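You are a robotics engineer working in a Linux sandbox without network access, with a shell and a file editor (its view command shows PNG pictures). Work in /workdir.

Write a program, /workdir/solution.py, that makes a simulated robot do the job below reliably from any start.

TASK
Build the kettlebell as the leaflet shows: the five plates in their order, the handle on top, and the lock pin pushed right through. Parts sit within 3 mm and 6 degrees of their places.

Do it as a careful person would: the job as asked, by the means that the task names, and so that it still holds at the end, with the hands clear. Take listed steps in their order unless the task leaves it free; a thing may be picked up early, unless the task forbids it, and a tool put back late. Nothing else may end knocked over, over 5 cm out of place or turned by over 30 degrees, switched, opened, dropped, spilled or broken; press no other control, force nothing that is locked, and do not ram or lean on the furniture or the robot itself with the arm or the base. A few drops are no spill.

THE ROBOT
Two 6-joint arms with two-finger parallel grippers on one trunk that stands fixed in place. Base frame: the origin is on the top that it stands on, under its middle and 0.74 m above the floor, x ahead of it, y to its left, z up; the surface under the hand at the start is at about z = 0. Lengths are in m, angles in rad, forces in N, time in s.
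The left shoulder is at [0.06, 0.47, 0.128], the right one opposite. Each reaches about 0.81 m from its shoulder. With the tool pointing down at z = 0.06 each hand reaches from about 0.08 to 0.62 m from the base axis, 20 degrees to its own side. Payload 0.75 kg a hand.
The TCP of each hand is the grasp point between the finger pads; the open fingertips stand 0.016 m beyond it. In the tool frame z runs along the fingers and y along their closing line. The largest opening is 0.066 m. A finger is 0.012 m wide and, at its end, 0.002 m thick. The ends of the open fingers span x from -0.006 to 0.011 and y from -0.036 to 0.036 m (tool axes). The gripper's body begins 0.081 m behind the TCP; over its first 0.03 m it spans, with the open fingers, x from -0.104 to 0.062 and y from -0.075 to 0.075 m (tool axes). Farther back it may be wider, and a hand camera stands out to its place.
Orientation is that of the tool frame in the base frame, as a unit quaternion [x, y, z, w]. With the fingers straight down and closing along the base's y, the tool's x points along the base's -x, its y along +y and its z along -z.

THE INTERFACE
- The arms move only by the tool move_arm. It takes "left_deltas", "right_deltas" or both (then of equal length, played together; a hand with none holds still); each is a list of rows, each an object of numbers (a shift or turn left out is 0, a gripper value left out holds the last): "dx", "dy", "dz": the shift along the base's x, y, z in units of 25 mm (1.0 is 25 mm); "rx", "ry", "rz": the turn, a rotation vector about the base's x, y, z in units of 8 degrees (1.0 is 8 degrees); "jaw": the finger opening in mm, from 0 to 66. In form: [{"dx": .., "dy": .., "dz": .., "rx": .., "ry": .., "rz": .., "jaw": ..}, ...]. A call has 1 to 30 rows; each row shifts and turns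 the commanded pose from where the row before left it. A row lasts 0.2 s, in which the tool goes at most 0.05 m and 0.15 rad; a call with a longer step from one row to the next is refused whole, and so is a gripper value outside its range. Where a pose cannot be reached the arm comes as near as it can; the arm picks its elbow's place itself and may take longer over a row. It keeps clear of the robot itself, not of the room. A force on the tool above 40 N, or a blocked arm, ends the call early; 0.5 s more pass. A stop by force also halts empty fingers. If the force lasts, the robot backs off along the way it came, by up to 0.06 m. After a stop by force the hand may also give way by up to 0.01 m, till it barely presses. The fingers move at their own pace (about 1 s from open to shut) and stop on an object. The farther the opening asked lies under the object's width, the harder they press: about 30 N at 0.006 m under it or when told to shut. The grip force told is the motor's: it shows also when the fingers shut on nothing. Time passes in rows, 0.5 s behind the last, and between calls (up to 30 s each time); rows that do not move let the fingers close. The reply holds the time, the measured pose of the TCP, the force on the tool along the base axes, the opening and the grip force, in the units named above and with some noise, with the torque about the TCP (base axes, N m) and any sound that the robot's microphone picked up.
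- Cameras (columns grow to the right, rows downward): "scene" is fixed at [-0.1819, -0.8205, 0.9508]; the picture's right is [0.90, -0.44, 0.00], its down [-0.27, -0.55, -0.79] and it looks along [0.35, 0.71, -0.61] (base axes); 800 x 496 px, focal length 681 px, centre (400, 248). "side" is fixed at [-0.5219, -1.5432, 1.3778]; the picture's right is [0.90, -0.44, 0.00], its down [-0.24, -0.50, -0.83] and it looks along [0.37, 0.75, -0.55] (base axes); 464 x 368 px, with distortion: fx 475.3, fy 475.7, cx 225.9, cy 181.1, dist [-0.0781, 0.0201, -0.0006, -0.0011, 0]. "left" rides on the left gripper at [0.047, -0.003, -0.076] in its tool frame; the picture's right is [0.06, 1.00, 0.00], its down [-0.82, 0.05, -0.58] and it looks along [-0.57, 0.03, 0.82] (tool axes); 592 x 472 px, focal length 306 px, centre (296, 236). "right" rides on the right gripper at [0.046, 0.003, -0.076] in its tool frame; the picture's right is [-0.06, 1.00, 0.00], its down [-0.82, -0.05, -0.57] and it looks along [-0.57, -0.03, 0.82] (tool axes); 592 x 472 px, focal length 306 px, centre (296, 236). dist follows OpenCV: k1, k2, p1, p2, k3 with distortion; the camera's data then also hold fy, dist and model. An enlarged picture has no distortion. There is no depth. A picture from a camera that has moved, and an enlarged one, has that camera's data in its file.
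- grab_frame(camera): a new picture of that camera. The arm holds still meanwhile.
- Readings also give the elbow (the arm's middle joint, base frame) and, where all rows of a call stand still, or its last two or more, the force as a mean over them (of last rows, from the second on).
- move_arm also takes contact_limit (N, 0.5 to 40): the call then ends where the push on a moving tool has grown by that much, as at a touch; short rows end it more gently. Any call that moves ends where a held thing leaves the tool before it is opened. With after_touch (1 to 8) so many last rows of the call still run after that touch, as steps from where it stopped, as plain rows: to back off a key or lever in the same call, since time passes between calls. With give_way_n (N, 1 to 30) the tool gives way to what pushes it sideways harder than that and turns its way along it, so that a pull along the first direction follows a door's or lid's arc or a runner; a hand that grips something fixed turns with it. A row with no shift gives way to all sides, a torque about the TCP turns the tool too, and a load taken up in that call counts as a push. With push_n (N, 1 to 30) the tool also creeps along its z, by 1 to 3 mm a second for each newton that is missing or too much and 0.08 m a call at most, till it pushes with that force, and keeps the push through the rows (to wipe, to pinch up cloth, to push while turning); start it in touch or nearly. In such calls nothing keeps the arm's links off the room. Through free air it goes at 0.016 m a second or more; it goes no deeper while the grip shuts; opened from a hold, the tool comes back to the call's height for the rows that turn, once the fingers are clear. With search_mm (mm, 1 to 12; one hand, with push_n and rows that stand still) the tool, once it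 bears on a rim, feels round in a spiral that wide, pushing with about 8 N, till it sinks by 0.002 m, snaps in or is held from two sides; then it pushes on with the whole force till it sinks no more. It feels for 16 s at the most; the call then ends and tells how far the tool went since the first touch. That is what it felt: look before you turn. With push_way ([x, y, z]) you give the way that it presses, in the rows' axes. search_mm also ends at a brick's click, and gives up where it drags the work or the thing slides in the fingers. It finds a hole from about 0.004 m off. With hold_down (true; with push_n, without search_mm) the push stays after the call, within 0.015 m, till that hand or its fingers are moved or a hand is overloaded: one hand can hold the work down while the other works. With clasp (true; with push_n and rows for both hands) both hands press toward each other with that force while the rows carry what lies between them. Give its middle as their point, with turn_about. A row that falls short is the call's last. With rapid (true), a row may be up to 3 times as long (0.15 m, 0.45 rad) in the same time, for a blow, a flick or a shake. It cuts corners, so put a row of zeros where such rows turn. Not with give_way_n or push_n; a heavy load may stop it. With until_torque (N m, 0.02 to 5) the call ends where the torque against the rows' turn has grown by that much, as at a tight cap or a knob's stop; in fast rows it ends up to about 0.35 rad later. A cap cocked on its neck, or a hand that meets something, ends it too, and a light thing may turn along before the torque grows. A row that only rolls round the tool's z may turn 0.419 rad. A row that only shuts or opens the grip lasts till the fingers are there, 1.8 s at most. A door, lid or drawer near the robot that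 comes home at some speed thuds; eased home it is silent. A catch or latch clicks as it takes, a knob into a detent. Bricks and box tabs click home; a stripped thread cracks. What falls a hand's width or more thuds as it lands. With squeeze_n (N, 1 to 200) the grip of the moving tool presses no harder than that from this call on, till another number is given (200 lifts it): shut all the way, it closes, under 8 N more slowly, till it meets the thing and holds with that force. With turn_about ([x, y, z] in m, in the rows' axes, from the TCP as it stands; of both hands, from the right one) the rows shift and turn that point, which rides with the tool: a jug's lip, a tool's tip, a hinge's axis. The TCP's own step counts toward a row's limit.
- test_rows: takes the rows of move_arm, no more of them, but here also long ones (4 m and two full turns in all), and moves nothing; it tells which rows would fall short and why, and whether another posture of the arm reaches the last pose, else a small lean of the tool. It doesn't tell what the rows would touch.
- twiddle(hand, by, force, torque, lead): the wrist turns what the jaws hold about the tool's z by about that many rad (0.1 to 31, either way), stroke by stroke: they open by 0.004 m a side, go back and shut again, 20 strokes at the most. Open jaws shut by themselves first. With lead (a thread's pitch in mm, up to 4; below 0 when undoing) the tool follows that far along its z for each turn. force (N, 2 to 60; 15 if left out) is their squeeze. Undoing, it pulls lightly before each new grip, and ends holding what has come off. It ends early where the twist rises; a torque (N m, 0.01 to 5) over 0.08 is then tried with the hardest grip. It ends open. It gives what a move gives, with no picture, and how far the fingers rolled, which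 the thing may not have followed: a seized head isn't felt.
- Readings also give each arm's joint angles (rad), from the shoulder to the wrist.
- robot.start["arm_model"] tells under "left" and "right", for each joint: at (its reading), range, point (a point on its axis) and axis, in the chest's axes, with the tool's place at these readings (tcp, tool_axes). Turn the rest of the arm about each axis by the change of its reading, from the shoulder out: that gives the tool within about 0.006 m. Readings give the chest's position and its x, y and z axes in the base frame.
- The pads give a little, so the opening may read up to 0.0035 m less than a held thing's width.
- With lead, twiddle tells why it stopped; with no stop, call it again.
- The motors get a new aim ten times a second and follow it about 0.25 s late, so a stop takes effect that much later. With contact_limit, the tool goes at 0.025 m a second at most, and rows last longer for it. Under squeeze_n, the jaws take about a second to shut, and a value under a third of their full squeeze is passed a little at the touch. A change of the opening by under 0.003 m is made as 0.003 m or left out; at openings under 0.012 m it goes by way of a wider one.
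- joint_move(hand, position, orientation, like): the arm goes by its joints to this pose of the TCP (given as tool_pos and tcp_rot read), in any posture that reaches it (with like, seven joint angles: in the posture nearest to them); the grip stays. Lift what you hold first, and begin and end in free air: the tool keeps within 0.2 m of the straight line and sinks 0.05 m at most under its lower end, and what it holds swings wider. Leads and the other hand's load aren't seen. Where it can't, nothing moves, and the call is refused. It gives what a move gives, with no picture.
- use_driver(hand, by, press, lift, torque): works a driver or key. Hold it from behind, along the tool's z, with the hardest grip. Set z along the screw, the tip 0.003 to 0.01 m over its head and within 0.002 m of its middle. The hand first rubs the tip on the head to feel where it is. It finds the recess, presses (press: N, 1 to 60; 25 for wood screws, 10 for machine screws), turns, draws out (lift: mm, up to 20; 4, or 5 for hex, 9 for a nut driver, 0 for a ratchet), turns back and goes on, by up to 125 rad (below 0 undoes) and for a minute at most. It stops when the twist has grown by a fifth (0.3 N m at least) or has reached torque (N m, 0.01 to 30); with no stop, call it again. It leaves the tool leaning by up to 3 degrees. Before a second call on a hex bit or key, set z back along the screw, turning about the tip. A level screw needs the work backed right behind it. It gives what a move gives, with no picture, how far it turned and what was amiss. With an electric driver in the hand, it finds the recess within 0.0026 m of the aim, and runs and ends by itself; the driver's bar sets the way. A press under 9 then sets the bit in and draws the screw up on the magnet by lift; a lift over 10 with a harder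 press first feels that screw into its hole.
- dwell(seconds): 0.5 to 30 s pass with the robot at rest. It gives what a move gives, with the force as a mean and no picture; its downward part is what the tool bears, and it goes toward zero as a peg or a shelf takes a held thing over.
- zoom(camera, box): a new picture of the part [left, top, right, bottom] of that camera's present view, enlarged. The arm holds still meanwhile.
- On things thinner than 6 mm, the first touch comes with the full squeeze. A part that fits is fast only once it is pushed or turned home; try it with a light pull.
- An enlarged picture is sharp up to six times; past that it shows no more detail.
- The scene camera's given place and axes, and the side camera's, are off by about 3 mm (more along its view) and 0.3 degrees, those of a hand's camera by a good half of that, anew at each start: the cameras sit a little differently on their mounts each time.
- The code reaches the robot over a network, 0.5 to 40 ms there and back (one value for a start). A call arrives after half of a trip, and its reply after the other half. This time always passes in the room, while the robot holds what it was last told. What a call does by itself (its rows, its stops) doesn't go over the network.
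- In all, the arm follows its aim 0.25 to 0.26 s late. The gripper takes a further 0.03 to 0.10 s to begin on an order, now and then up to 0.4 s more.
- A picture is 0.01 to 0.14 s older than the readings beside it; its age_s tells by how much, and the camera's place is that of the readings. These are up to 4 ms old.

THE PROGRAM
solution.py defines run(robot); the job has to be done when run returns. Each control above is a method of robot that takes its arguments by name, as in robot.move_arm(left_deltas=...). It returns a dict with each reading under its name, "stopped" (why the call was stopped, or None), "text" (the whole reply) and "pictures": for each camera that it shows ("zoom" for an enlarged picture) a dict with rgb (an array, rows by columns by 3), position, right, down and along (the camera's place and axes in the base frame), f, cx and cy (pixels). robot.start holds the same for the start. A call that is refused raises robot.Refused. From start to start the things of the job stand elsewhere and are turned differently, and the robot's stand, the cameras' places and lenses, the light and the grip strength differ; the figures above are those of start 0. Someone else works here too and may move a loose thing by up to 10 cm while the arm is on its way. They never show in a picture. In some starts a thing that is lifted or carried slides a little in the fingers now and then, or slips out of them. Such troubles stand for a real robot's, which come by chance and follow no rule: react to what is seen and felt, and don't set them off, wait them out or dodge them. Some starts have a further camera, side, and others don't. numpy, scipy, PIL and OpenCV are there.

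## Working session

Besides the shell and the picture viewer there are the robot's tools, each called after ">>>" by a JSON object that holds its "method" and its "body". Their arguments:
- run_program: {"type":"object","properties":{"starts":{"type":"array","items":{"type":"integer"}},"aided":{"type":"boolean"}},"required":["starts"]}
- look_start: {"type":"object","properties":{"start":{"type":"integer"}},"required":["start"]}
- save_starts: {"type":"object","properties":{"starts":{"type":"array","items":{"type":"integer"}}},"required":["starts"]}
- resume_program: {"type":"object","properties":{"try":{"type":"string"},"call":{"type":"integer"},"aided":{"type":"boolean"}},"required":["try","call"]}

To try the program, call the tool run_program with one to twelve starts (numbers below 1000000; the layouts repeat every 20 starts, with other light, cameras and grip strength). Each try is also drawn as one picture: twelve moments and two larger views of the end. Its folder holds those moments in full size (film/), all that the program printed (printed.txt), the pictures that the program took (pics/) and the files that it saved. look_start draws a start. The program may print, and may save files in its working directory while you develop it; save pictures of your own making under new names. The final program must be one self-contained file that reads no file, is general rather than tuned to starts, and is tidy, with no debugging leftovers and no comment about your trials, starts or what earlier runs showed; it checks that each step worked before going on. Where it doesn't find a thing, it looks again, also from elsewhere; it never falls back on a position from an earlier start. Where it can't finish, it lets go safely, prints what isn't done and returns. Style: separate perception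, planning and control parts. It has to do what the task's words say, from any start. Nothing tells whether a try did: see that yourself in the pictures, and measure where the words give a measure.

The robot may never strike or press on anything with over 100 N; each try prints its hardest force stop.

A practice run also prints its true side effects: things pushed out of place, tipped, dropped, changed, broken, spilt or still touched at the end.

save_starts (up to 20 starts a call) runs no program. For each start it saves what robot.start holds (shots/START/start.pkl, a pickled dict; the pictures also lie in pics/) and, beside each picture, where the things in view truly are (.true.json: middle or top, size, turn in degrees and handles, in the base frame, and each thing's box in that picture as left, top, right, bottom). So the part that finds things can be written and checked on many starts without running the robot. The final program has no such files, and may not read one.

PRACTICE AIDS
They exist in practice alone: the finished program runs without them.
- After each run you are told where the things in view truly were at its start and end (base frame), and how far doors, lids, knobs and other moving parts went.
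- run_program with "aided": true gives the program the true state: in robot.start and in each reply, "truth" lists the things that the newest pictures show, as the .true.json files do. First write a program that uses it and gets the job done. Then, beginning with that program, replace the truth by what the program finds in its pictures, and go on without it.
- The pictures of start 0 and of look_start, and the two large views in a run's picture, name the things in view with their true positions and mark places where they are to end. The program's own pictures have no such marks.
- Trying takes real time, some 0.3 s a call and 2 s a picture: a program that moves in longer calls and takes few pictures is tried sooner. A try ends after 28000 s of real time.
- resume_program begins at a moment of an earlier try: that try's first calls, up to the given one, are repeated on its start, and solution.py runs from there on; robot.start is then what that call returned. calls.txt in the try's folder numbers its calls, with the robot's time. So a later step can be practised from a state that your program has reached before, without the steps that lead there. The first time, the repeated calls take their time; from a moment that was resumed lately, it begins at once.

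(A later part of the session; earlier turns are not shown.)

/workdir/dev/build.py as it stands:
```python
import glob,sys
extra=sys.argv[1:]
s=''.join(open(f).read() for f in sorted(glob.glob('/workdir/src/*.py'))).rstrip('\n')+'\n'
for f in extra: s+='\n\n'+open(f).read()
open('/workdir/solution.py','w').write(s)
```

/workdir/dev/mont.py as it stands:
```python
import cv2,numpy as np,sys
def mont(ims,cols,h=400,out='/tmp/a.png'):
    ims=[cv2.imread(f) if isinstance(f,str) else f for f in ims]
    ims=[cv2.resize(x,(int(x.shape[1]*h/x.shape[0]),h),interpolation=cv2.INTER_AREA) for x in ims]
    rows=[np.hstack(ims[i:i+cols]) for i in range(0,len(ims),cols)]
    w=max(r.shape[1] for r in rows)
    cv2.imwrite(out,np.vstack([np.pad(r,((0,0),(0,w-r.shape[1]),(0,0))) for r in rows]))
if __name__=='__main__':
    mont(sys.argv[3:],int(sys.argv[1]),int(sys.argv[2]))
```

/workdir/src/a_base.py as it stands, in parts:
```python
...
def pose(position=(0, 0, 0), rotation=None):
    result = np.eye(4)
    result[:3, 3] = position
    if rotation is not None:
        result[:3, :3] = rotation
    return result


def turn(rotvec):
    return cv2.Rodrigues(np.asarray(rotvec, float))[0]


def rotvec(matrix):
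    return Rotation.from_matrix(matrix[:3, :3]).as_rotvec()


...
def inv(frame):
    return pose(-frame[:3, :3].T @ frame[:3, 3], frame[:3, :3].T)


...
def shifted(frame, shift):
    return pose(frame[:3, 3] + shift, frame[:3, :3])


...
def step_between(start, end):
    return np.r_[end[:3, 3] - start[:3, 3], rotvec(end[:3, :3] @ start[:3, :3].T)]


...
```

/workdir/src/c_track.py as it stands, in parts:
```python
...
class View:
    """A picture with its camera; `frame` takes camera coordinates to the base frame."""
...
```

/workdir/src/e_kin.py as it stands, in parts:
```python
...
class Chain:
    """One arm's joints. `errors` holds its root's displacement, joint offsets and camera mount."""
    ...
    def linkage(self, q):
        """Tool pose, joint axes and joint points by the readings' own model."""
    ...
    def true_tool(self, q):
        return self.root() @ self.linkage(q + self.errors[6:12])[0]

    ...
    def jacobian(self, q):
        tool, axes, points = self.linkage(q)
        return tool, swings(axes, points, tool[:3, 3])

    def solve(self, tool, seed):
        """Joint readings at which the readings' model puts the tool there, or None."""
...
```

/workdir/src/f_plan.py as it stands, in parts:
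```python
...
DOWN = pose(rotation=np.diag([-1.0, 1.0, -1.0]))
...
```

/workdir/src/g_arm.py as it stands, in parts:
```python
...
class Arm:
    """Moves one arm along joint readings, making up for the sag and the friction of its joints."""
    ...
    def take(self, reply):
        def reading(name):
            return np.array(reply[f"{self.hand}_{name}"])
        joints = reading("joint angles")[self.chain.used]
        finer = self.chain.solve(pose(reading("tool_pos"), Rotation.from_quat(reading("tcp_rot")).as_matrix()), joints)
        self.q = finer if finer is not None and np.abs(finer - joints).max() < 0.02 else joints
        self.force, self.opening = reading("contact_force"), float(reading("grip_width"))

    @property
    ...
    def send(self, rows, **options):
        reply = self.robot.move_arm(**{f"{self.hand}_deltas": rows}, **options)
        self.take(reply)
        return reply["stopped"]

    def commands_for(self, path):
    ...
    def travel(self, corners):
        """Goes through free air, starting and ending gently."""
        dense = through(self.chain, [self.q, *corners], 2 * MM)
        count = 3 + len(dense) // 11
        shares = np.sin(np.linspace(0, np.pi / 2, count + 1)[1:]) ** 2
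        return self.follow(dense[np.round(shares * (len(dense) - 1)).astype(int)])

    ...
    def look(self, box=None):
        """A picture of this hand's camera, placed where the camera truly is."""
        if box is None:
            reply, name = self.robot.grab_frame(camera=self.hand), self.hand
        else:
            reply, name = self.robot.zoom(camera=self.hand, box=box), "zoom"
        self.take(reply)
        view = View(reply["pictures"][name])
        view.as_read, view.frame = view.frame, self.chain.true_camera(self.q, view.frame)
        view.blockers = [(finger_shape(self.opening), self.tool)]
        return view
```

```bash
cd /workdir; python3 - <<'E'
import pickle
L=pickle.load(open('runs/005_start6/log.pkl','rb'))
seen=set()
for e in L:
    tag,d=e[0],e[1]
    if tag not in seen: seen.add(tag); print(tag,list(d.keys()))
E
python3 - <<'E'
s=open('/workdir/src/g_arm.py').read()
s=s.replace('''        self.take(reply)
        view = View(reply["pictures"][name])
''','''        view = View(reply["pictures"][name])
        self.locate(view.frame @ inv(self.mount), self.q)
''')
s=s.replace('''        joints = reading("joint angles")[self.chain.used]
        finer = self.chain.solve(pose(reading("tool_pos"), Rotation.from_quat(reading("tcp_rot")).as_matrix()), joints)
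        self.q = finer if finer is not None and np.abs(finer - joints).max() < 0.02 else joints
        self.force, self.opening = reading("contact_force"), float(reading("grip_width"))
''','''        self.locate(pose(reading("tool_pos"), Rotation.from_quat(reading("tcp_rot")).as_matrix()),
                    reading("joint angles")[self.chain.used])
        self.force, self.opening = reading("contact_force"), float(reading("grip_width"))

    def locate(self, tool_as_read, joints):
        """The tool's pose is read more finely than the joints are."""
        finer = self.chain.solve(tool_as_read, joints)
        self.q = finer if finer is not None and np.abs(finer - joints).max() < 0.03 else joints
''')
open('/workdir/src/g_arm.py','w').write(s)
E
cd /workdir; python3 dev/build.py dev/x1.py
```

```text
start ['stopped', 't', 'left_tool_pos', 'left_tcp_rot', 'left_contact_force', 'left_torque', 'left_grip_width', 'left_grasp_force', 'left_joint angles', 'left_elbow', 'right_tool_pos', 'right_tcp_rot', 'right_contact_force', 'right_torque', 'right_grip_width', 'right_grasp_force', 'right_joint angles', 'right_elbow', 'chest position', 'chest axes', 'truth', 'pictures', 'arm_model']
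move ['stopped', 't', 'left_tool_pos', 'left_tcp_rot', 'left_contact_force', 'left_torque', 'left_grip_width', 'left_grasp_force', 'left_joint angles', 'left_elbow', 'right_tool_pos', 'right_tcp_rot', 'right_contact_force', 'right_torque', 'right_grip_width', 'right_grasp_force', 'right_joint angles', 'right_elbow', "right joints allow a turn about the tool's z of", 'chest position', 'chest axes', 'truth', 'pictures']
grab left ['stopped', 'taken', 'truth', 'pictures']
grab right ['stopped', 'taken', 'truth', 'pictures']
```

>>> {"method": "run_program", "body": {"starts": [0,3], "aided": true}}

```text
start 0: the program crashed; ended at 153 s after 39 calls; force stops 0; side effects: none; picture: runs/009_start0/film.png
truly, at the start (base frame, m): teal weight plate middle [0.207, 0.142, 0.007], turned -44.0 degrees; yellow weight plate middle [0.327, -0.07, 0.007], turned -118.0 degrees; red weight plate middle [0.49, 0.383, 0.007], turned -165.0 degrees; yellow weight plate middle [0.229, 0.35, 0.007], turned 178.0 degrees; teal weight plate middle [0.165, 0.0, 0.007], turned 24.0 degrees; kettlebell handle middle [0.477, -0.054, 0.06], turned -100.0 degrees; lock pin middle [0.332, -0.2, 0.021], turned -90.0 degrees; kettlebell base middle [0.346, 0.13, 0.058], turned -90.0 degrees; leaflet middle [0.694, 0.149, 0.133], turned -89.0 degrees
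truly, at the end (base frame, m): teal weight plate middle [0.207, 0.142, 0.007], turned -44.0 degrees; yellow weight plate middle [0.327, -0.07, 0.007], turned -118.0 degrees; red weight plate middle [0.49, 0.383, 0.007], turned -165.0 degrees; yellow weight plate middle [0.229, 0.35, 0.007], turned 178.0 degrees; teal weight plate middle [0.165, 0.0, 0.007], turned 24.0 degrees; kettlebell handle middle [0.477, -0.054, 0.06], turned -100.0 degrees; lock pin middle [0.332, -0.2, 0.021], turned -90.0 degrees; kettlebell base middle [0.346, 0.13, 0.058], turned -90.0 degrees
Traceback (most recent call last):
  File "solution.py", line 1239, in run
    d=Dev(robot); d.setup()
                  ~~~~~~~^^
  File "solution.py", line 1191, in setup
    s.park(R); s.calib(L); s.park(L); s.calib(R); s.park(R)
                                      ~~~~~~~^^^
  File "solution.py", line 1172, in calib
    j=0 if not used else int(np.argmax([min(np.linalg.norm((q-u)*[3,3,3,1.5,1.5,.7]) for u in used) for q in cands]))
                             ~~~~~~~~~^^^^^^^^^^^^^^^^^^^^^^^^^^^^^^^^^^^^^^^^^^^^^^^^^^^^^^^^^^^^^^^^^^^^^^^^^^^^^^
ValueError: attempt to get argmax of an empty sequence

start 3: the program ran to its end; ended at 213 s after 70 calls; force stops 0; side effects: kb plate0 is still touched; picture: runs/009_start3/film.png
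truly, at the start (base frame, m): teal weight plate middle [0.183, 0.021, 0.007], turned 170.0 degrees; yellow weight plate middle [0.34, -0.155, 0.007], turned -84.0 degrees; red weight plate middle [0.492, 0.275, 0.007], turned -152.0 degrees; yellow weight plate middle [0.343, 0.248, 0.007], turned -89.0 degrees; teal weight plate middle [0.226, -0.14, 0.007], turned -83.0 degrees; kettlebell handle middle [0.523, -0.21, 0.06], turned 150.0 degrees; lock pin middle [0.332, -0.3, 0.021], turned -90.0 degrees; kettlebell base middle [0.346, 0.03, 0.058], turned -90.0 degrees; leaflet middle [0.68, 0.107, 0.133], turned -90.0 degrees
truly, at the end (base frame, m): teal weight plate middle [0.345, 0.03, 0.116], turned 90.0 degrees; yellow weight plate middle [0.34, -0.155, 0.007], turned -84.0 degrees; red weight plate middle [0.492, 0.275, 0.007], turned -152.0 degrees; yellow weight plate middle [0.343, 0.248, 0.007], turned -89.0 degrees; teal weight plate middle [0.226, -0.14, 0.007], turned -83.0 degrees; kettlebell handle middle [0.523, -0.21, 0.06], turned 150.0 degrees; lock pin middle [0.332, -0.3, 0.021], turned -90.0 degrees; kettlebell base middle [0.346, 0.03, 0.058], turned -90.0 degrees; leaflet middle [0.68, 0.107, 0.133], turned -90.0 degrees
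```

```bash
cd /workdir; cat runs/009_start0/out.txt
```

```text
  go right 1.3s None err [-28.27  10.54 -38.5   31.84  29.98 -19.  ]
left 24 vantages
  go left 0.7s None err [ 1.52 -3.52 10.56 -5.16 -2.47  5.24]
  seen 0.93 151 pred err [  8.83 -11.68   3.37  -1.86  -2.47   3.33] sd [0.28 0.27 0.36 0.11 0.11 0.22] base [-7.45 -0.07  3.38]
  go left 1.5s None err [ -8.14   7.77 -27.3   32.09  42.68 -34.39]
  seen 0.96 116 pred err [  4.36 -12.98  10.47  -2.68  -0.03  -0.76] sd [0.27 0.42 0.44 0.22 0.12 0.25] base [-11.85  -0.2    0.47]
  go left 1.3s None err [ -4.04  16.06   2.46 -13.93 -15.86  20.51]
  seen 0.92 124 pred err [ 0.16 -0.35  0.02 -0.28 -0.11 -0.11] sd [0.29 0.29 0.55 0.14 0.13 0.31] base [-11.93  -0.1    0.34]
  go left 1.4s None err [ 24.49  -5.56  13.67 -62.13 -16.79  65.56]
  seen 0.96 133 pred err [ 1.79  1.54  1.13  0.02 -0.11  0.15] sd [0.35 0.27 0.43 0.12 0.15 0.28] base [-10.79  -0.01   0.32]
  go left 1.7s None err [-15.56  17.33  -4.34  47.25  23.33 -43.98]
  seen 0.96 131 pred err [-1.22  1.09 -1.23  0.54  0.12 -0.58] sd [0.3  0.39 0.41 0.19 0.13 0.28] base [-12.82  -0.54   0.02]
  go left 2.1s None err [  9.35  12.98   9.89 -21.71 -16.02  13.71]
  seen 0.99 140 pred err [-0.26 -0.74 -0.02 -0.24  0.11  0.1 ] sd [0.35 0.28 0.38 0.12 0.16 0.29] base [-13.26  -0.7   -0.  ]
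  go left 1.3s None err [-17.33  13.51 -14.85  44.91  14.95 -39.58]
  seen 0.96 139 pred err [-0.35 -0.28  0.51 -0.64  0.19  0.06] sd [0.26 0.29 0.36 0.15 0.11 0.2 ] base [-13.23  -0.58  -0.03]
  go left 1.1s None err [  5.44  -7.39  18.07 -43.82 -29.19  33.47]
  seen 0.97 147 pred err [-0.31 -0.31  0.54  0.04 -0.12 -0.02] sd [0.26 0.26 0.37 0.12 0.12 0.21] base [-13.08  -0.87  -0.02]
misfits [ 1.05  2.05  1.37 10.38  1.97  0.63  3.8   1.27]
errors [-0.    0.    2.37  0.02 -0.36 -0.  ] [-0.    0.44  0.46  0.29  3.47 -2.22] [ 0.82  0.74 -1.98  0.06  0.07  0.05]
  go left 1.6s None err [-14.48  -9.16  -6.72  32.75   1.13 -19.59]
right 4 vantages
  go right 1.8s None err [ 11.31  -1.16   9.95  17.39  12.71 -30.67]
  seen 0.99 119 pred err [26.18 -0.86  0.32 -1.26 -1.8  -1.  ] sd [0.28 0.43 0.4  0.22 0.13 0.26] base [-7.59  5.39  0.84]
  go right 1.4s None err [ 23.04  -7.76  28.65 -91.59 -41.17  85.98]
  seen 0.98 130 pred err [-0.38 -1.49 -1.35  0.06  0.5  -0.05] sd [0.36 0.29 0.46 0.13 0.16 0.3 ] base [-6.42  5.76  1.04]
  go right 1.6s None err [ -7.6   24.99 -43.5   78.84  65.97 -82.51]
  seen 0.9 110 pred err [ 0.41 -0.6   0.1  -0.06 -0.25  0.04] sd [0.28 0.39 0.44 0.21 0.12 0.26] base [-7.19  4.82  0.92]
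  go right 0.9s None err [ -2.34  -9.9   39.82 -33.92 -57.98  42.16]
  seen 0.96 125 pred err [-0.65 -0.2  -0.47 -0.09  0.05 -0.29] sd [0.33 0.34 0.4  0.16 0.16 0.31] base [-7.61  5.05  0.84]
```

```bash
cd /workdir; cat runs/009_start3/out.txt; ls runs/009_start3/pics | tail -12; python3 dev/mont.py 3 400 $(ls runs/009_start3/pics/*.png | tail -6)
```

```text
  go right 1.3s None err [-17.39   7.5  -19.9   17.96  13.44 -16.25]
left 19 vantages
  go left 0.7s None err [-1.05 -4.72  9.56 -1.69 -5.11  8.58]
  seen 0.91 147 pred err [ 5.64  8.75 -3.45  2.55 -2.16 -4.67] sd [0.28 0.27 0.37 0.11 0.11 0.22] base [-8.66 -7.02 -4.51]
  go left 1.5s None err [ -5.33  16.67 -44.82  43.66  69.25 -50.36]
  seen 0.93 112 pred err [ 0.6  12.76 -7.96  2.67 -0.54  1.25] sd [0.27 0.39 0.46 0.22 0.13 0.25] base [-4.97 -6.43 -1.51]
  go left 1.5s None err [  15.91  -13.21   34.07 -100.78  -53.89  104.  ]
  seen 0.97 131 pred err [-0.24  1.92 -2.16  0.46 -0.09  0.39] sd [0.34 0.28 0.46 0.12 0.15 0.29] base [-2.1  -6.77 -1.02]
  go left 1.3s None err [-12.01  24.81 -32.77  56.41  45.71 -49.07]
  seen 0.99 132 pred err [ 0.45  0.66  0.1  -0.05  0.02 -0.23] sd [0.31 0.36 0.4  0.18 0.14 0.29] base [-2.36 -6.26 -1.09]
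  go left 0.9s None err [ -5.5   -2.33  24.64  15.91 -48.76 -27.78]
  seen 0.97 131 pred err [ 0.41 -0.3  -0.37  0.1   0.02  0.32] sd [0.36 0.3  0.37 0.13 0.16 0.31] base [-2.35 -6.28 -1.01]
  go left 1.1s None err [  8.13   5.83  11.15 -34.83   8.24  26.05]
  seen 0.98 135 pred err [ 0.19 -0.17 -0.18 -0.16  0.03  0.17] sd [0.37 0.28 0.41 0.12 0.16 0.29] base [-2.38 -6.38 -1.05]
  go left 1.4s None err [ -9.34  27.35 -39.03  47.34  46.48 -35.05]
  seen 0.95 141 pred err [-0.17 -0.13  0.17 -0.68  0.16 -0.09] sd [0.26 0.28 0.36 0.15 0.11 0.19] base [-2.37 -6.21 -1.06]
  go left 1.1s None err [-14.02 -19.7   30.82 -10.91 -38.68  15.14]
  seen 0.97 116 pred err [-0.11  0.11 -0.18  0.14  0.08 -0.  ] sd [0.28 0.44 0.46 0.25 0.13 0.26] base [-2.4  -6.3  -1.08]
misfits [0.69 1.08 1.27 1.6  1.7  1.08 3.71 0.66]
errors [-0.    0.   -0.71 -0.16  0.3  -0.  ] [ 0.   -0.35 -0.03  2.85 -1.51  2.88] [-1.49 -0.08  1.58  0.05 -0.17 -0.11]
  go left 1.0s None err [-19.18 -22.91  -2.91   8.34  -4.4  -15.79]
right 11 vantages
  go right 1.1s None err [ 14.13  15.21 -17.99   9.44  45.08  -7.12]
  seen 0.92 135 pred err [ 0.04 22.29  5.67  2.44 -0.62  0.4 ] sd [0.26 0.29 0.35 0.14 0.11 0.19] base [-0.43 -4.14 -0.82]
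  go right 1.5s None err [ 20.41   2.88  21.15 -78.23 -44.28  74.8 ]
  seen 0.99 137 pred err [ 2.34 -5.05 -2.55 -0.26  0.13 -0.3 ] sd [0.35 0.28 0.43 0.12 0.15 0.28] base [ 1.32 -2.87 -0.6 ]
  go right 1.0s None err [  1.82  -8.07  21.21  29.2  -21.24 -27.24]
  seen 0.94 129 pred err [-0.7   0.1  -0.42  0.16  0.12  0.13] sd [0.32 0.27 0.51 0.12 0.14 0.27] base [ 0.51 -3.71 -0.7 ]
  go right 1.5s None err [-12.98  14.59 -28.74  64.78  54.7  -66.4 ]
  seen 0.92 110 pred err [ 0.11 -0.65  0.26 -0.29 -0.    0.05] sd [0.27 0.41 0.44 0.21 0.12 0.26] base [ 0.33 -3.9  -0.73]
  go right 1.1s None err [ -7.99  -9.32  21.95 -24.8  -42.28  36.03]
  seen 0.99 117 pred err [ 0.33 -0.04 -0.88 -0.13  0.14 -0.16] sd [0.27 0.43 0.43 0.22 0.13 0.25] base [ 0.37 -3.96 -0.72]
  go right 0.8s None err [-2.82 -6.58 -1.79  2.36 -2.27 -9.11]
  seen 0.99 128 pred err [-0.12  0.91 -0.6   0.09  0.07 -0.13] sd [0.36 0.33 0.41 0.14 0.16 0.33] base [ 0.46 -4.01 -0.7 ]
  go right 0.9s None err [ 0.1  11.78  0.62 -6.69  3.46  3.52]
  seen 0.98 131 pred err [ 0.07 -0.07  0.06  0.08 -0.05 -0.13] sd [0.3  0.36 0.43 0.17 0.13 0.28] base [ 0.43 -4.01 -0.71]
  go right 0.6s None err [ -1.55   7.16 -24.88  10.58  20.78  -3.95]
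  seen 0.98 114 pred err [-0.39 -0.06  0.34  0.08  0.1  -0.08] sd [0.27 0.36 0.51 0.19 0.13 0.26] base [ 0.21 -4.07 -0.74]
misfits [0.69 1.08 1.28 1.6  1.7  1.08 3.7  0.66 1.43 1.36 0.99 1.4  1.42 1.66 0.8  1.22]
errors [ 0.06 -0.5  -1.36  0.14  0.07 -0.02] [-0.59  0.09 -0.17 -0.31  2.07 -1.57] [ 1.21 -1.8  -1.17  0.01  0.05  0.  ]
  go right 1.5s None err [-9.39 -8.35 -1.06 -4.9  -9.44 -5.61]
errors [-0.06  0.5  -0.71 -0.16  0.3   0.01] [-0.33 -0.36 -0.03  2.85 -1.51  2.88] [-1.49 -0.08  1.57  0.05 -0.17 -0.11]
errors [ 0.06 -0.5  -1.36  0.14  0.07 -0.02] [-0.59  0.09 -0.17 -0.31  2.07 -1.57] [ 1.21 -1.8  -1.17  0.01  0.05  0.  ]
teal left 0.526093316939227 [ -3.42   0.    20.26   0.   160.     0.  ]
  go left 1.9s None err [ 21.04 -17.39  45.58 -31.43 -24.53  23.46]
  hover [-0.19 -2.2  -0.91 -0.06 -0.59 -1.02] 0.9696969696969697 224
   None [ 1.78 -3.93  5.23 -0.53 -0.05 -0.35] [-0.2  6.   0.9]
   None [-0.25 -0.82  0.42 -0.53 -0.   -0.17] [-1.5  7.1  1.1]
   None [-0.32  2.   -1.32  0.28  0.29  0.03] [ 0.7 -1.4  2.1]
  grip 0.0556 [-0.5 -4.1  5.4] [-0.65  2.1  -0.26  0.48  0.28  0.28]
  inhand change [ 0.83 -1.03 -1.33  0.24  0.05  0.09] 0.89 248 sd [0.05 0.02 0.04 0.11 0.05 0.04]
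  lift None 0.0556 [ 0.1  0.2 -8.7]
  inhand change [ 0.01  0.07  0.01 -0.3  -0.23  0.02] 0.89 248 sd [0.05 0.02 0.04 0.12 0.05 0.04]
  go left 1.4s None err [-18.08  10.02 -45.28  30.48  48.79 -14.84]
  inhand change [ 0.12 -0.13  0.12 -0.02  0.14  0.16] 0.91 252 sd [0.02 0.05 0.03 0.04 0.12 0.04]
   None [  1.23   0.57 107.36  -0.11   0.48  -0.23] [ 5.3 -6.9 -2.4]
   None [ -0.26   0.42 103.24   0.38  -0.04  -0.36] [ 5.  -6.9 -2.7]
   None [ 0.24  0.11 97.39 -0.02 -0.19  0.15] [ 4.8 -6.7 -2.1]
   settle None [-0.49  0.92 97.39  0.08  0.21  0.15] [-5.6  6.5 -7.4]
   settle None [ 0.06  0.39 97.91 -0.02  0.08 -0.07] [-5.7  7.8 -6. ]
   settle None [ 0.31 -0.34 98.63 -0.18 -0.07 -0.04] [-4.2  6.8 -5.9]
  inhand change [-0.28  0.03  0.2   0.4  -0.01 -0.24] 0.83 229 sd [0.02 0.06 0.04 0.05 0.13 0.04]
   in 86 None [-0.23 -0.91 90.45 -0.03 -0.5  -0.21] [ 2.9 -0.4  5.4]
   in 68 stopped in row 6 (left ha [ 0.14  1.16 87.75 -0.1  -0.41 -0.03] [-3.5  5.2 -8.3]
  inhand change [ 0.38  0.03 -0.24  0.07  0.53  0.08] 0.86 238 sd [0.02 0.05 0.04 0.04 0.13 0.04]
   end [-0.16  1.9  87.64  0.32 -0.38 -0.09]
FAILED
070_left.json
070_left.png
073_left.json
073_left.png
075_left.json
075_left.png
079_left.json
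079_left.png
086_left.json
086_left.png
089_left.json
089_left.png
```

View /tmp/a.png

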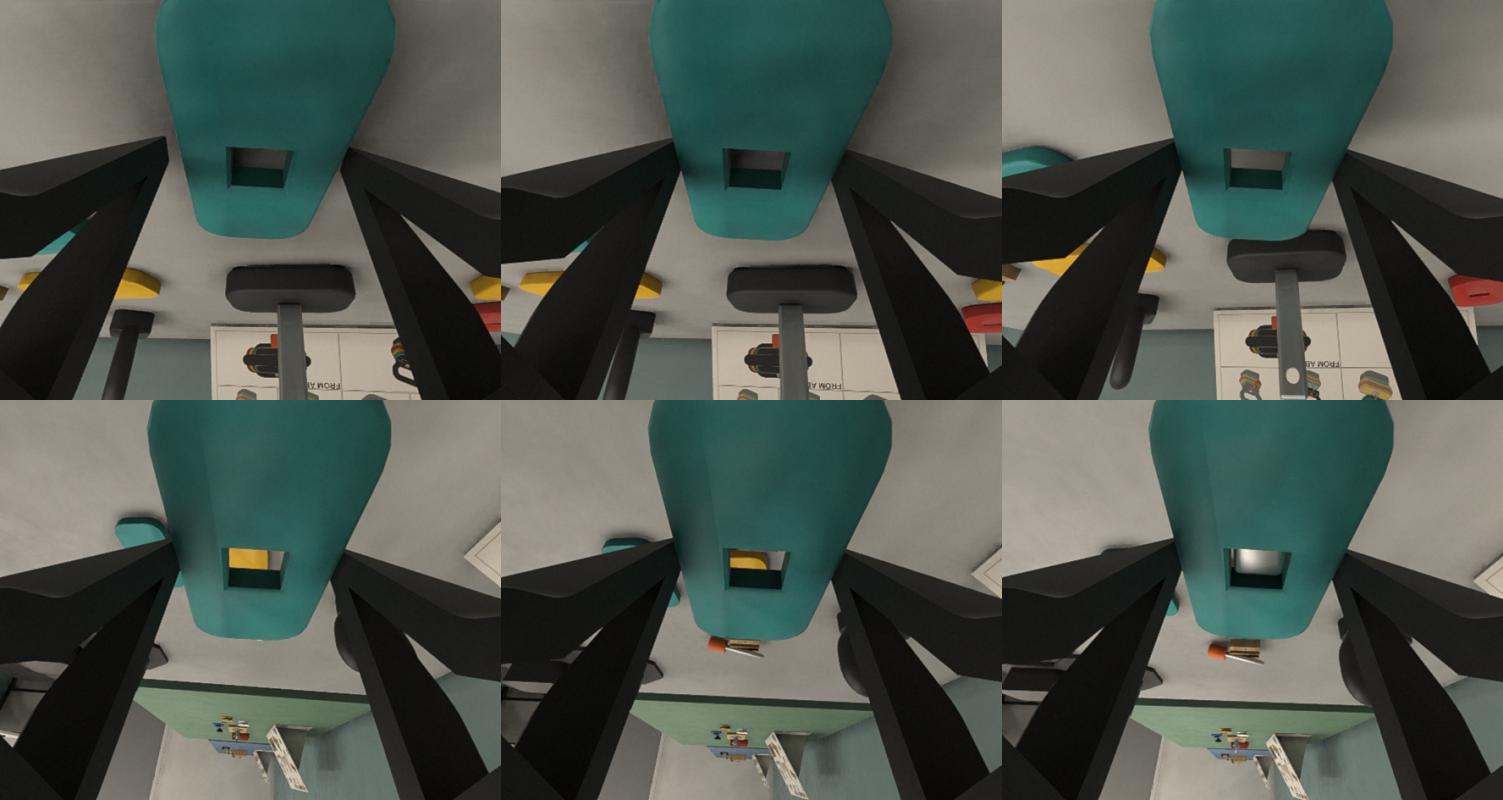

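```bash
cd /workdir; cat > dev/x2.py <<'E'
import pickle,sys
def run(robot):
    log=[]; rng=np.random.default_rng(0)
    for hand,s in(('right',-1),('left',1)):
        arm=Arm(robot,hand); arm.FRICTION=np.zeros(6); log.append((hand,'start',arm.q.copy()))
        for k in range(24):
            while True:
                q=np.array([rng.uniform(0,.8),rng.uniform(-.5,.6),rng.uniform(.6,1.9),rng.uniform(-.7,.7),rng.uniform(.7,1.9),rng.uniform(-1.5,1.5)])
                T=arm.chain.true_tool(q)
                if .28<T[2,3]<.42 and T[0,3]<.45 and s*T[1,3]>.15 and T[2,2]<-.5: break
            if k==0: q=arm.q+[-.3,-.3,.2,0,0,0]
            arm.sag=np.zeros(6); arm.travel([q]); a=arm.q.copy(); f=arm.force
            arm.send([{}]*3); log.append((hand,arm.command.copy(),a,arm.q.copy(),f))
        arm.sag=np.zeros(6); arm.travel([np.array([.25,-.45,1.7,0,1.7,0.])])
    pickle.dump((robot.start['arm_model'],log),open('log.pkl','wb'))
E
python3 dev/build.py dev/x2.py
```

```text
(no output)
```

>>> {"method": "run_program", "body": {"starts": [3]}}

```text
start 3: the program ran to its end; ended at 327 s after 107 calls; force stops 0; side effects: none; picture: runs/010_start3/film.png
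truly, at the start (base frame, m): teal weight plate middle [0.183, 0.021, 0.007], turned 170.0 degrees; yellow weight plate middle [0.34, -0.155, 0.007], turned -84.0 degrees; red weight plate middle [0.492, 0.275, 0.007], turned -152.0 degrees; yellow weight plate middle [0.343, 0.248, 0.007], turned -89.0 degrees; teal weight plate middle [0.226, -0.14, 0.007], turned -83.0 degrees; kettlebell handle middle [0.523, -0.21, 0.06], turned 150.0 degrees; lock pin middle [0.332, -0.3, 0.021], turned -90.0 degrees; kettlebell base middle [0.346, 0.03, 0.058], turned -90.0 degrees; leaflet middle [0.68, 0.107, 0.133], turned -90.0 degrees
truly, at the end (base frame, m): teal weight plate middle [0.183, 0.021, 0.007], turned 170.0 degrees; yellow weight plate middle [0.34, -0.155, 0.007], turned -84.0 degrees; red weight plate middle [0.492, 0.275, 0.007], turned -152.0 degrees; yellow weight plate middle [0.343, 0.248, 0.007], turned -89.0 degrees; teal weight plate middle [0.226, -0.14, 0.007], turned -83.0 degrees; kettlebell handle middle [0.523, -0.21, 0.06], turned 150.0 degrees; lock pin middle [0.332, -0.3, 0.021], turned -90.0 degrees
```

```bash
cd /workdir; cat > /tmp/t.py <<'E'
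exec(open('/workdir/dev/lib.py').read())
np.set_printoptions(precision=1,linewidth=200)
M,L=pickle.load(open('runs/010_start3/log.pkl','rb'))
for e in L:
    h=e[0]; ch=Chain(M[h],pose((0,0,.128)))
    if isinstance(e[1],str): print(e); continue
    _,c,a,b,f=e; s=step_between(ch.linkage(c)[0],ch.linkage(b)[0])
    print(h[0],np.round(c,2),'q-c',(b-c)*1000,'creep',np.abs(b-a).max().round(3),'cart',s[:3]*1000,s[3:]*1000)
E
python3 /tmp/t.py
```

```text
('right', 'start', array([0.9, 0.2, 1.3, 0. , 1.6, 0.9]))
r [ 0.6 -0.1  1.6  0.   1.6  0.9] q-c [  2.3  20.8 -12.7   0.2   6.9  -2.6] creep 0.001 cart [ 2.6  2.7 -3.2] [-8.3 12.5  4.9]
r [ 0.7  0.1  1.  -0.1  1.7  0.4] q-c [ -8.    2.6 -15.4  15.3   6.1  -6.3] creep 0.002 cart [ 0.4 -0.2  3.3] [13.   2.1  4.4]
r [ 0.8 -0.1  1.3  0.1  1.7 -1.1] q-c [-14.3  45.5 -42.3  17.3  38.   -1.8] creep 0.001 cart [ 5.9  3.  -3.7] [-17.7  39.2  -1.7]
r [ 0.8 -0.4  1.7 -0.6  1.2 -0.2] q-c [-10.9  26.8 -28.9  37.1  17.2 -40.9] creep 0.001 cart [ 3.   4.2 -3.5] [-10.9  35.4  14.4]
r [ 0.4 -0.4  1.9  0.1  0.7  0.8] q-c [-1.4 18.5 -5.   2.6 -1.9 -3.5] creep 0.002 cart [ 4.3  1.6 -4.8] [-4.9 10.3  0.7]
r [ 0.8  0.1  1.  -0.4  1.5 -0.9] q-c [-13.2  20.4 -46.5  30.1  36.6 -23.3] creep 0.003 cart [ 0.7 -0.3  1.6] [ 5.3 28.9  4.3]
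r [ 0.1 -0.4  1.7  0.2  1.3 -1. ] q-c [-11.9  32.5 -33.1  21.8  38.6 -13.9] creep 0.003 cart [ 3.3  0.8 -0.7] [10.4 35.2 13. ]
r [ 0.5 -0.1  1.5 -0.1  1.3  0.9] q-c [-3.6 -9.7  0.8  1.7 -0.7 -2.7] creep 0.0 cart [-1.  -1.9  3.6] [ 5.3 -8.  -0.8]
r [ 0.6 -0.   1.4 -0.5  1.6 -0.7] q-c [-14.6   9.3 -30.9  31.4  24.1 -24.4] creep 0.001 cart [-0.3 -0.3  2.6] [17.4 25.4  2.1]
r [ 0.4 -0.2  1.6 -0.5  1.4  0.1] q-c [ -8.3  25.3 -25.7  22.6  13.9 -31.8] creep 0.001 cart [ 4.1  2.8 -2.4] [ 0.6 28.5 17. ]
r [ 0.7 -0.1  1.3  0.1  1.6 -1.1] q-c [-16.8  17.5 -36.6  20.7  37.6  -8.9] creep 0.001 cart [ 1.  -1.9  3.7] [-1.4 20.7  5.3]
r [ 0.2 -0.2  1.4 -0.3  1.7 -0.7] q-c [-16.1  36.9 -41.   30.6  22.3 -28.4] creep 0.001 cart [ 6.5  2.7 -1. ] [19.1 31.2 15.2]
r [ 0.7 -0.   1.1  0.2  1.5  0.5] q-c [-10.2   5.2 -16.3   9.1   9.9  -8.3] creep 0.002 cart [ 1.9 -1.6  3. ] [ 3.7 -0.2  2.5]
r [ 0.1 -0.   1.4 -0.2  1.6 -0.8] q-c [ -8.8  16.5 -46.8  26.1  35.8 -14.1] creep 0.002 cart [1.7 1.9 7. ] [23.   9.4  4.6]
r [ 0.6 -0.3  1.5 -0.2  1.8  0.8] q-c [ -3.2  21.1 -24.2   3.    1.2 -10.8] creep 0.002 cart [5.4 3.3 1.5] [0.8 0.8 8.1]
r [ 0.2 -0.1  1.2 -0.   1.7 -1. ] q-c [-11.   25.4 -47.9  21.8  45.4  -5.6] creep 0.002 cart [0.4 0.4 3.8] [12.5 27.   2.2]
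r [ 0.1 -0.4  1.6  0.5  1.8  0. ] q-c [-18.6  23.1 -18.5  21.2  12.4  -7.1] creep 0.002 cart [ 5.4 -0.6  1.2] [14.4 13.7  1.6]
r [ 0.6 -0.1  1.2 -0.4  1.8 -0.9] q-c [-18.3  14.  -37.9  29.1  32.5 -19.8] creep 0.002 cart [-0.7 -0.9  3.5] [17.9 27.3 -0.8]
r [ 0.4 -0.1  1.6  0.5  1.1 -1. ] q-c [-10.8  42.1 -32.2  16.7  40.2  -8.3] creep 0.0 cart [ 5.7  1.9 -7.8] [-6.8 42.3 16.5]
r [ 0.3 -0.5  1.8 -0.4  1.  -0.4] q-c [-20.   29.  -33.8  48.2  22.7 -47.8] creep 0.005 cart [ 4.9  1.5 -1.3] [ 6.6 33.3 16.1]
r [ 0.8 -0.1  1.2 -0.3  1.9 -0.4] q-c [-20.2  11.8 -33.8  24.   20.3 -17. ] creep 0.003 cart [ 1.3 -1.3  4.3] [13.4 14.9  3.5]
r [ 0.6 -0.1  1.7 -0.7  1.5 -0.6] q-c [-11.4  31.9 -31.   31.1  18.9 -30.4] creep 0.001 cart [ 3.2  3.  -5.2] [ 3.2 44.5  0. ]
r [ 0.1 -0.2  1.6  0.5  1.2  0.9] q-c [  3.3  18.9   2.3 -12.6  -2.5   6.3] creep 0.004 cart [ 3.9 -0.6 -9.1] [-10.7  20.9  -4.4]
r [ 0.1 -0.2  1.5  0.3  1.5  0.8] q-c [-7.  -8.9  4.7  5.1 -8.9  6.4] creep 0.003 cart [-0.1 -1.6  2.3] [  8.8  -9.8 -14. ]
('left', 'start', array([ 0.9,  0.3,  1.1, -0. ,  1.8,  0.9]))
l [ 0.6 -0.   1.3 -0.   1.8  0.9] q-c [  4.3  20.1 -15.9  -0.7   0.6   1.5] creep 0.002 cart [ 3.6 -4.3 -2.6] [ 3.2  3.7 -2.6]
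l [ 0.5 -0.4  1.6 -0.5  1.5 -0.3] q-c [-17.6  25.3 -39.9  35.8  21.9 -34.4] creep 0.002 cart [ 2.9 -2.8  1.7] [-11.4  30.3 -13.4]
l [ 0.  -0.3  1.7  0.3  1.9  0.8] q-c [ -7.5  -8.8 -20.6  -0.1   6.4  -2.2] creep 0.002 cart [-0.1  1.8  7.8] [ -0.2 -23.8   3.8]
l [ 0.7 -0.2  1.7 -0.5  1.3 -1.1] q-c [-16.6   3.2 -38.3  34.5  36.6 -32.7] creep 0.003 cart [-1.1  1.9  7.8] [-12.5  23.5   1. ]
l [ 0.3 -0.5  1.8 -0.2  1.7  1.4] q-c [  6.1   8.7 -19.9  -8.3   6.8  -9.5] creep 0.001 cart [ 2.7 -0.6  4.5] [  7.6  -4.5 -11.6]
l [ 0.5  0.1  1.1  0.3  1.8 -0.3] q-c [-13.3   2.2 -11.7  16.7  19.1   8.9] creep 0.002 cart [-0.5  3.   3.2] [-7.  16.7  9.9]
l [ 0.  -0.3  1.6 -0.2  1.4 -1.3] q-c [-19.5  41.4 -52.   35.4  48.5 -27.8] creep 0.003 cart [4.4 0.1 0. ] [-24.9  42.8  -4.4]
l [ 0.3 -0.1  1.4  0.3  1.8  0.3] q-c [-13.9  -7.6  -3.7   9.6   4.9  -3.3] creep 0.001 cart [-0.3  3.3  4.1] [-10.8  -4.    6.9]
l [ 0.7 -0.4  1.7  0.4  1.3  0.2] q-c [ -8.5  18.1 -17.3   9.3  12.7   1.7] creep 0.003 cart [ 3.4 -1.5  0.2] [ 1.  15.7  2.5]
l [ 0.8 -0.5  1.7 -0.5  1.3  1.4] q-c [  0.5  14.7  -0.4  -0.   -1.4 -12.7] creep 0.003 cart [ 2.6 -2.9 -4.3] [ 17.9   8.4 -10.5]
l [ 0.7 -0.5  1.9 -0.5  1.   0.7] q-c [-10.3  12.1 -11.4  22.6  -3.5 -22.9] creep 0.005 cart [ 2.7 -2.3 -0.5] [-0.5  8.8 -9.6]
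l [ 0.4 -0.1  1.3 -0.7  1.8 -0.9] q-c [-15.7  17.  -45.7  26.6  30.  -23.2] creep 0.001 cart [-0.  -0.1  3.8] [-25.3  19.1   2.9]
l [ 0.4 -0.3  1.6  0.4  1.6  0.5] q-c [-15.3  20.3 -22.4  13.   13.1  -3.3] creep 0.003 cart [5.2 0.1 1.7] [-5.4 11.9  3.5]
l [ 0.2 -0.2  1.1 -0.2  1.8  0.4] q-c [-14.1   4.4 -23.8  26.2   7.6  -8.4] creep 0.002 cart [ 0.1 -0.6  4.8] [-21.   -6.6  -7.6]
l [ 0.1 -0.1  1.2 -0.   1.7 -0. ] q-c [-16.9   5.6 -37.   22.2  25.7  -9.2] creep 0.002 cart [-0.7  2.   8.8] [-18.4  -3.7  -0.8]
l [ 0.6  0.1  1.1  0.5  1.8 -0.3] q-c [-17.1  10.9 -21.1  22.5  24.9  13.3] creep 0.004 cart [1.5 3.  3. ] [-4.2 24.3  6.4]
l [ 0.1 -0.3  1.4 -0.4  1.6 -1.3] q-c [-22.6  47.3 -62.4  30.9  49.9 -27.1] creep 0.003 cart [5.  0.2 1.1] [-22.9  43.6   1.7]
l [ 0.5 -0.   1.4  0.3  1.9  0.2] q-c [-15.7  -7.2 -16.5  14.3   9.8  -6.5] creep 0.001 cart [0.7 2.6 7.7] [-19.7  -8.3   3.6]
l [ 0.2 -0.4  1.5 -0.1  1.5  0.5] q-c [-21.2  19.8 -23.1  27.6  10.  -24.9] creep 0.001 cart [4.5 0.2 1.1] [ -9.5  10.1 -12. ]
l [ 0.  -0.   1.5  0.6  1.8 -0.3] q-c [-16.3   0.3 -19.3  19.   20.6   5.4] creep 0.002 cart [-0.   2.6  7.4] [-16.4   1.7   7.2]
l [ 0.8 -0.   1.1  0.1  1.6  0.4] q-c [-16.6  -0.6  -5.   24.9   3.9 -13.3] creep 0.0 cart [0.9 1.9 2. ] [-12.8   8.3  -7.1]
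l [ 0.3 -0.1  1.1 -0.2  1.6  0.1] q-c [-13.1  32.8 -35.9  29.   14.6 -13.2] creep 0.001 cart [ 6.9 -2.6 -2.9] [-16.9  20.   -8.8]
l [ 0.6 -0.4  1.8  0.5  1.1 -0.1] q-c [-17.9  18.  -16.8  18.6  16.3 -11.3] creep 0.004 cart [4.6 0.1 0.3] [-2.2 14.5 -1.2]
l [ 0.3 -0.3  1.8 -0.5  1.4  0.1] q-c [-16.9  -7.9 -23.6  28.7   1.3 -31. ] creep 0.002 cart [0.3 0.1 8. ] [-24.8  -8.5 -12.6]
```

```bash
cd /workdir; cat > /tmp/t.py <<'E'
exec(open('/workdir/dev/lib.py').read())
from scipy.optimize import least_squares
np.set_printoptions(precision=1,linewidth=200)
M,L=pickle.load(open('runs/010_start3/log.pkl','rb'))
for h in('right','left'):
    ch=Chain(M[h],pose((0,0,.128))); E=[e for e in L if e[0]==h]; q0=E[0][2]; T0=ch.linkage(q0)[0]; E=E[1:]
    print('start tilt',rotvec(inv(T0)@DOWN)*1000,T0[:3,3]*1000)
    def res(x,show=False):
        out=[]; prev=q0
        for _,c,a,b,f in E:
            T=ch.linkage(c)[0]; T=shifted(T@pose(rotation=turn(x[3:6])),x[:3]); cq=ch.solve(T,c)
            out.append(b-cq-x[6:12]+x[12:18]*np.sign(c-prev)); prev=c
        return np.array(out)
    r=least_squares(lambda x:res(x).ravel(),np.zeros(18)); print(r.x.reshape(3,6)*1000); print(res(r.x).std(0)*1000)
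    x=r.x.copy(); x[:3]=0; x[3:6]=rotvec(inv(T0)@DOWN); x[6:12]=0; R=res(x); print('down assumed: mean',R.mean(0)*1000,'sd',R.std(0)*1000)
for i in range(20):
    st=pickle.load(open(f'shots/{i}/start.pkl','rb')); print(st['left_tcp_rot'],st['right_tcp_rot'],st['left_tool_pos'],st['right_tool_pos'])
E
python3 /tmp/t.py
```

```text
start tilt [-8.  -6.   2.4] [ 319.3 -154.   227.5]Traceback (most recent call last):
  File "/tmp/t.py", line 14, in <module>
    r=least_squares(lambda x:res(x).ravel(),np.zeros(18)); print(r.x.reshape(3,6)*1000); print(res(r.x).std(0)*1000)
    return func(*args, **kwargs)
    result = trf(vector_fun.fun, vector_fun.jac, x0, f0, J0, lb, ub, ftol, xtol,
                 gtol, max_nfev, x_scale, loss_function, tr_solver,
                 tr_options.copy(), verbose, callback=callback_wrapped)
    return trf_no_bounds(
        fun, jac, x0, f0, J0, ftol, xtol, gtol, max_nfev, x_scale,
        loss_function, tr_solver, tr_options, verbose, callback=callback)
    f_new = fun(x_new)
    self._update_fun()
    ~~~~~~~~~~~~~~~~^^
    self.f = self.fun_wrapped(xp_copy(self.x))
             ~~~~~~~~~~~~~~~~^^^^^^^^^^^^^^^^^
    return np.atleast_1d(self.fun(x))
                         ~~~~~~~~^^^
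    return self.f(x, *self.args, **self.kwargs)
           ~~~~~~^^^^^^^^^^^^^^^^^^^^^^^^^^^^^^
  File "/tmp/t.py", line 14, in <lambda>
    r=least_squares(lambda x:res(x).ravel(),np.zeros(18)); print(r.x.reshape(3,6)*1000); print(res(r.x).std(0)*1000)
                             ~~~^^^
  File "/tmp/t.py", line 12, in res
    out.append(b-cq-x[6:12]+x[12:18]*np.sign(c-prev)); prev=c
               ~^~~
TypeError: unsupported operand type(s) for -: 'float' and 'NoneType'
```

```bash
cd /workdir; cat > /tmp/t.py <<'E'
exec(open('/workdir/dev/lib.py').read())
np.set_printoptions(precision=1,linewidth=200)
M,L=pickle.load(open('runs/010_start3/log.pkl','rb'))
for h in('right','left'):
    ch=Chain(M[h],pose((0,0,.128))); E=[e for e in L if e[0]==h]; q0=E[0][2]; T0=ch.linkage(q0)[0]; E=E[1:]
    print('start tilt',rotvec(inv(T0)@DOWN)*1000,T0[:3,3]*1000)
    A=[];y=[];prev=q0
    for _,c,a,b,f in E:
        T,J=ch.jacobian(c); Ji=np.linalg.inv(J)
        A.append(np.c_[Ji[:,:3],Ji[:,3:]@T[:3,:3],np.eye(6),-np.diag(np.sign(c-prev))]); y.append(b-c); prev=c
    A=np.vstack(A); y=np.concatenate(y); x=np.linalg.solve(A.T@A+1e-4*np.eye(18),A.T@y)
    print(x.reshape(3,6)*1000); print('res',(y-A@x).reshape(-1,6).std(0)*1000)
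for i in range(20):
    st=pickle.load(open(f'shots/{i}/start.pkl','rb')); print(st['left_tcp_rot'],st['right_tcp_rot'],st['left_tool_pos'],st['right_tool_pos'])
E
python3 /tmp/t.py
```

```text
start tilt [-8.  -6.   2.4] [ 319.3 -154.   227.5]
[[  0.4   0.4   7.4 -17.4 -12.5 -14.9]
 [ -1.6  13.3   6.3   0.1   2.8  13.3]
 [  2.2  12.6   5.5   3.4   3.9   3.3]]
res [2.2 3.6 4.  3.1 3.  2.3]
start tilt [12.  -8.  -1.6] [331.2 126.5 248.3]
[[ -1.4   1.8   8.8  18.5 -12.5  -8.2]
 [ -0.4  16.    2.5   0.2   0.1  -7. ]
 [  1.8  11.6   5.4   5.8   2.9   4.6]]
res [3.1 3.2 4.3 3.7 3.3 3.2]
[0.001, 1.0, 0.003, -0.004] [0.0, 1.0, -0.007, -0.004] [0.3182, 0.2721, 0.3032] [0.349, -0.0595, 0.2246]
[0.001, 1.0, 0.005, -0.004] [0.0, 1.0, -0.003, -0.003] [0.327, 0.1366, 0.2269] [0.3103, -0.1713, 0.2616]
[0.001, 1.0, 0.006, -0.004] [0.0, 1.0, -0.002, -0.003] [0.3476, 0.0696, 0.2253] [0.3355, -0.2499, 0.2284]
[0.001, 1.0, 0.006, -0.004] [-0.001, 1.0, -0.004, -0.003] [0.3312, 0.1266, 0.2485] [0.3191, -0.1539, 0.2277]
[0.0, 1.0, 0.003, -0.003] [0.0, 1.0, -0.007, -0.004] [0.2876, 0.3045, 0.3549] [0.289, -0.0213, 0.225]
[0.001, 1.0, 0.003, -0.003] [0.0, 1.0, -0.005, -0.004] [0.2851, 0.2105, 0.309] [0.3492, -0.0617, 0.2467]
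[0.001, 1.0, 0.006, -0.004] [-0.001, 1.0, -0.003, -0.004] [0.34, 0.1005, 0.226] [0.3046, -0.1805, 0.2601]
[0.001, 1.0, 0.002, -0.003] [-0.001, 1.0, -0.008, -0.004] [0.3368, 0.3271, 0.2748] [0.29, -0.0036, 0.2242]
[0.001, 1.0, 0.005, -0.003] [-0.001, 1.0, -0.004, -0.003] [0.3129, 0.1663, 0.2475] [0.3352, -0.1153, 0.2268]
[0.001, 1.0, 0.003, -0.005] [-0.001, 1.0, -0.006, -0.005] [0.3646, 0.3108, 0.2723] [0.3474, -0.0686, 0.2255]
[0.001, 1.0, 0.005, -0.003] [0.0, 1.0, -0.004, -0.003] [0.3349, 0.1161, 0.2584] [0.3099, -0.1718, 0.2538]
[0.001, 1.0, 0.003, -0.003] [0.0, 1.0, -0.006, -0.004] [0.2801, 0.2169, 0.3128] [0.3485, -0.0642, 0.2252]
[0.001, 1.0, 0.003, -0.004] [0.0, 1.0, -0.002, -0.005] [0.3238, 0.3078, 0.3323] [0.3955, -0.4701, 0.2046]
[0.001, 1.0, 0.006, -0.003] [0.0, 1.0, -0.003, -0.003] [0.351, 0.0529, 0.2256] [0.2932, -0.1988, 0.2928]
[0.001, 1.0, 0.004, -0.004] [0.0, 1.0, -0.005, -0.003] [0.3645, 0.2065, 0.2272] [0.3402, -0.0984, 0.2264]
[0.001, 1.0, 0.005, -0.003] [0.0, 1.0, -0.003, -0.004] [0.3497, 0.0589, 0.226] [0.3362, -0.2488, 0.2793]
[0.001, 1.0, 0.004, -0.004] [-0.001, 1.0, -0.006, -0.004] [0.3306, 0.1281, 0.2662] [0.3379, -0.1058, 0.2258]
[0.0, 1.0, 0.005, -0.003] [0.0, 1.0, -0.004, -0.004] [0.3312, 0.127, 0.2268] [0.3205, -0.1506, 0.2268]
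[0.001, 1.0, 0.004, -0.004] [0.0, 1.0, -0.006, -0.004] [0.3476, 0.2332, 0.2561] [0.3484, -0.0644, 0.2254]
[0.001, 1.0, 0.004, -0.003] [-0.001, 1.0, -0.007, -0.004] [0.3554, 0.2214, 0.2271] [0.3432, -0.088, 0.2251]
```

```bash
cd /workdir; python3 - <<'E'
import cv2,numpy as np
im=cv2.imread('runs/009_start3/pics/089_left.png')[150:260,240:370]
im=(255*(im/255)**.6).astype(np.uint8)
im=cv2.resize(im,None,fx=7,fy=7,interpolation=cv2.INTER_CUBIC)
import glob
fs=sorted(glob.glob('runs/009_start3/film/*'))
print(fs)
cv2.imwrite('/tmp/a.png',im)
E
tail -22 runs/009_start3/calls.txt
```

```text
['runs/009_start3/film/00_0s.png', 'runs/009_start3/film/01_21s.png', 'runs/009_start3/film/02_43s.png', 'runs/009_start3/film/03_55s.png', 'runs/009_start3/film/04_72s.png', 'runs/009_start3/film/05_90s.png', 'runs/009_start3/film/06_110s.png', 'runs/009_start3/film/07_130s.png', 'runs/009_start3/film/08_154s.png', 'runs/009_start3/film/09_167s.png', 'runs/009_start3/film/10_192s.png', 'runs/009_start3/film/11_213s.png']
49 186.2 s grab_frame
50 188.0 s move_arm
51 188.9 s move_arm
52 190.2 s move_arm
53 190.2 s grab_frame
54 191.7 s move_arm
55 191.7 s grab_frame
56 193.4 s move_arm
57 193.4 s grab_frame
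58 201.5 s move_arm
59 203.8 s move_arm
60 203.8 s grab_frame
61 205.5 s move_arm
62 206.2 s move_arm
63 207.2 s move_arm
64 207.9 s move_arm
65 208.7 s move_arm
66 209.4 s move_arm
67 209.5 s grab_frame
68 211.0 s move_arm
69 212.7 s move_arm
70 212.8 s grab_frame
```

View /tmp/a.png

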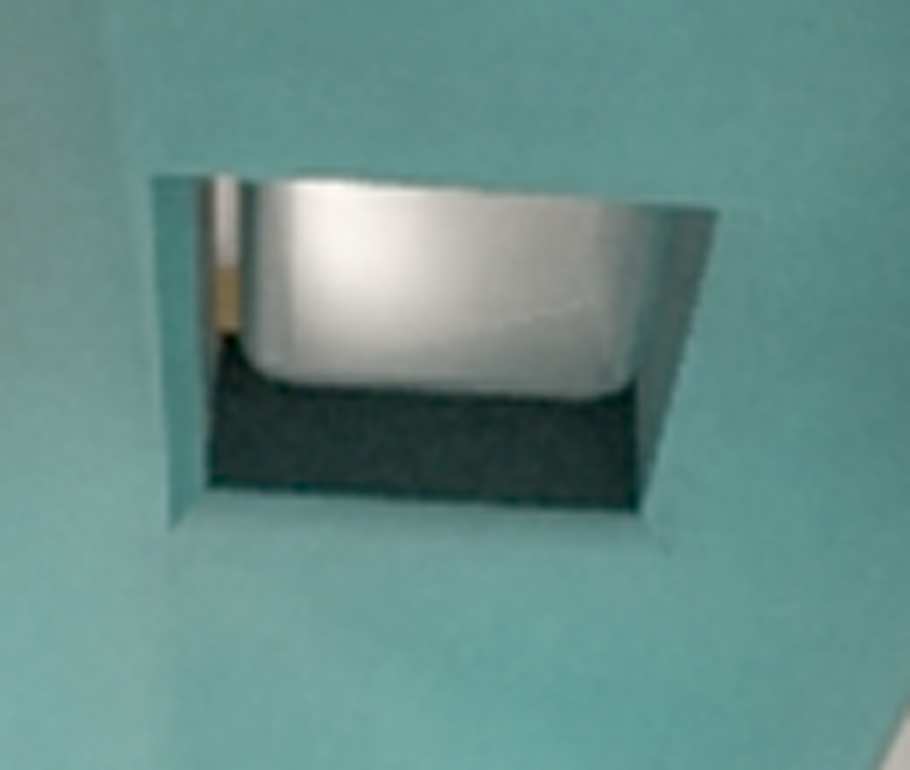

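View /workdir/runs/009_start3/film.png

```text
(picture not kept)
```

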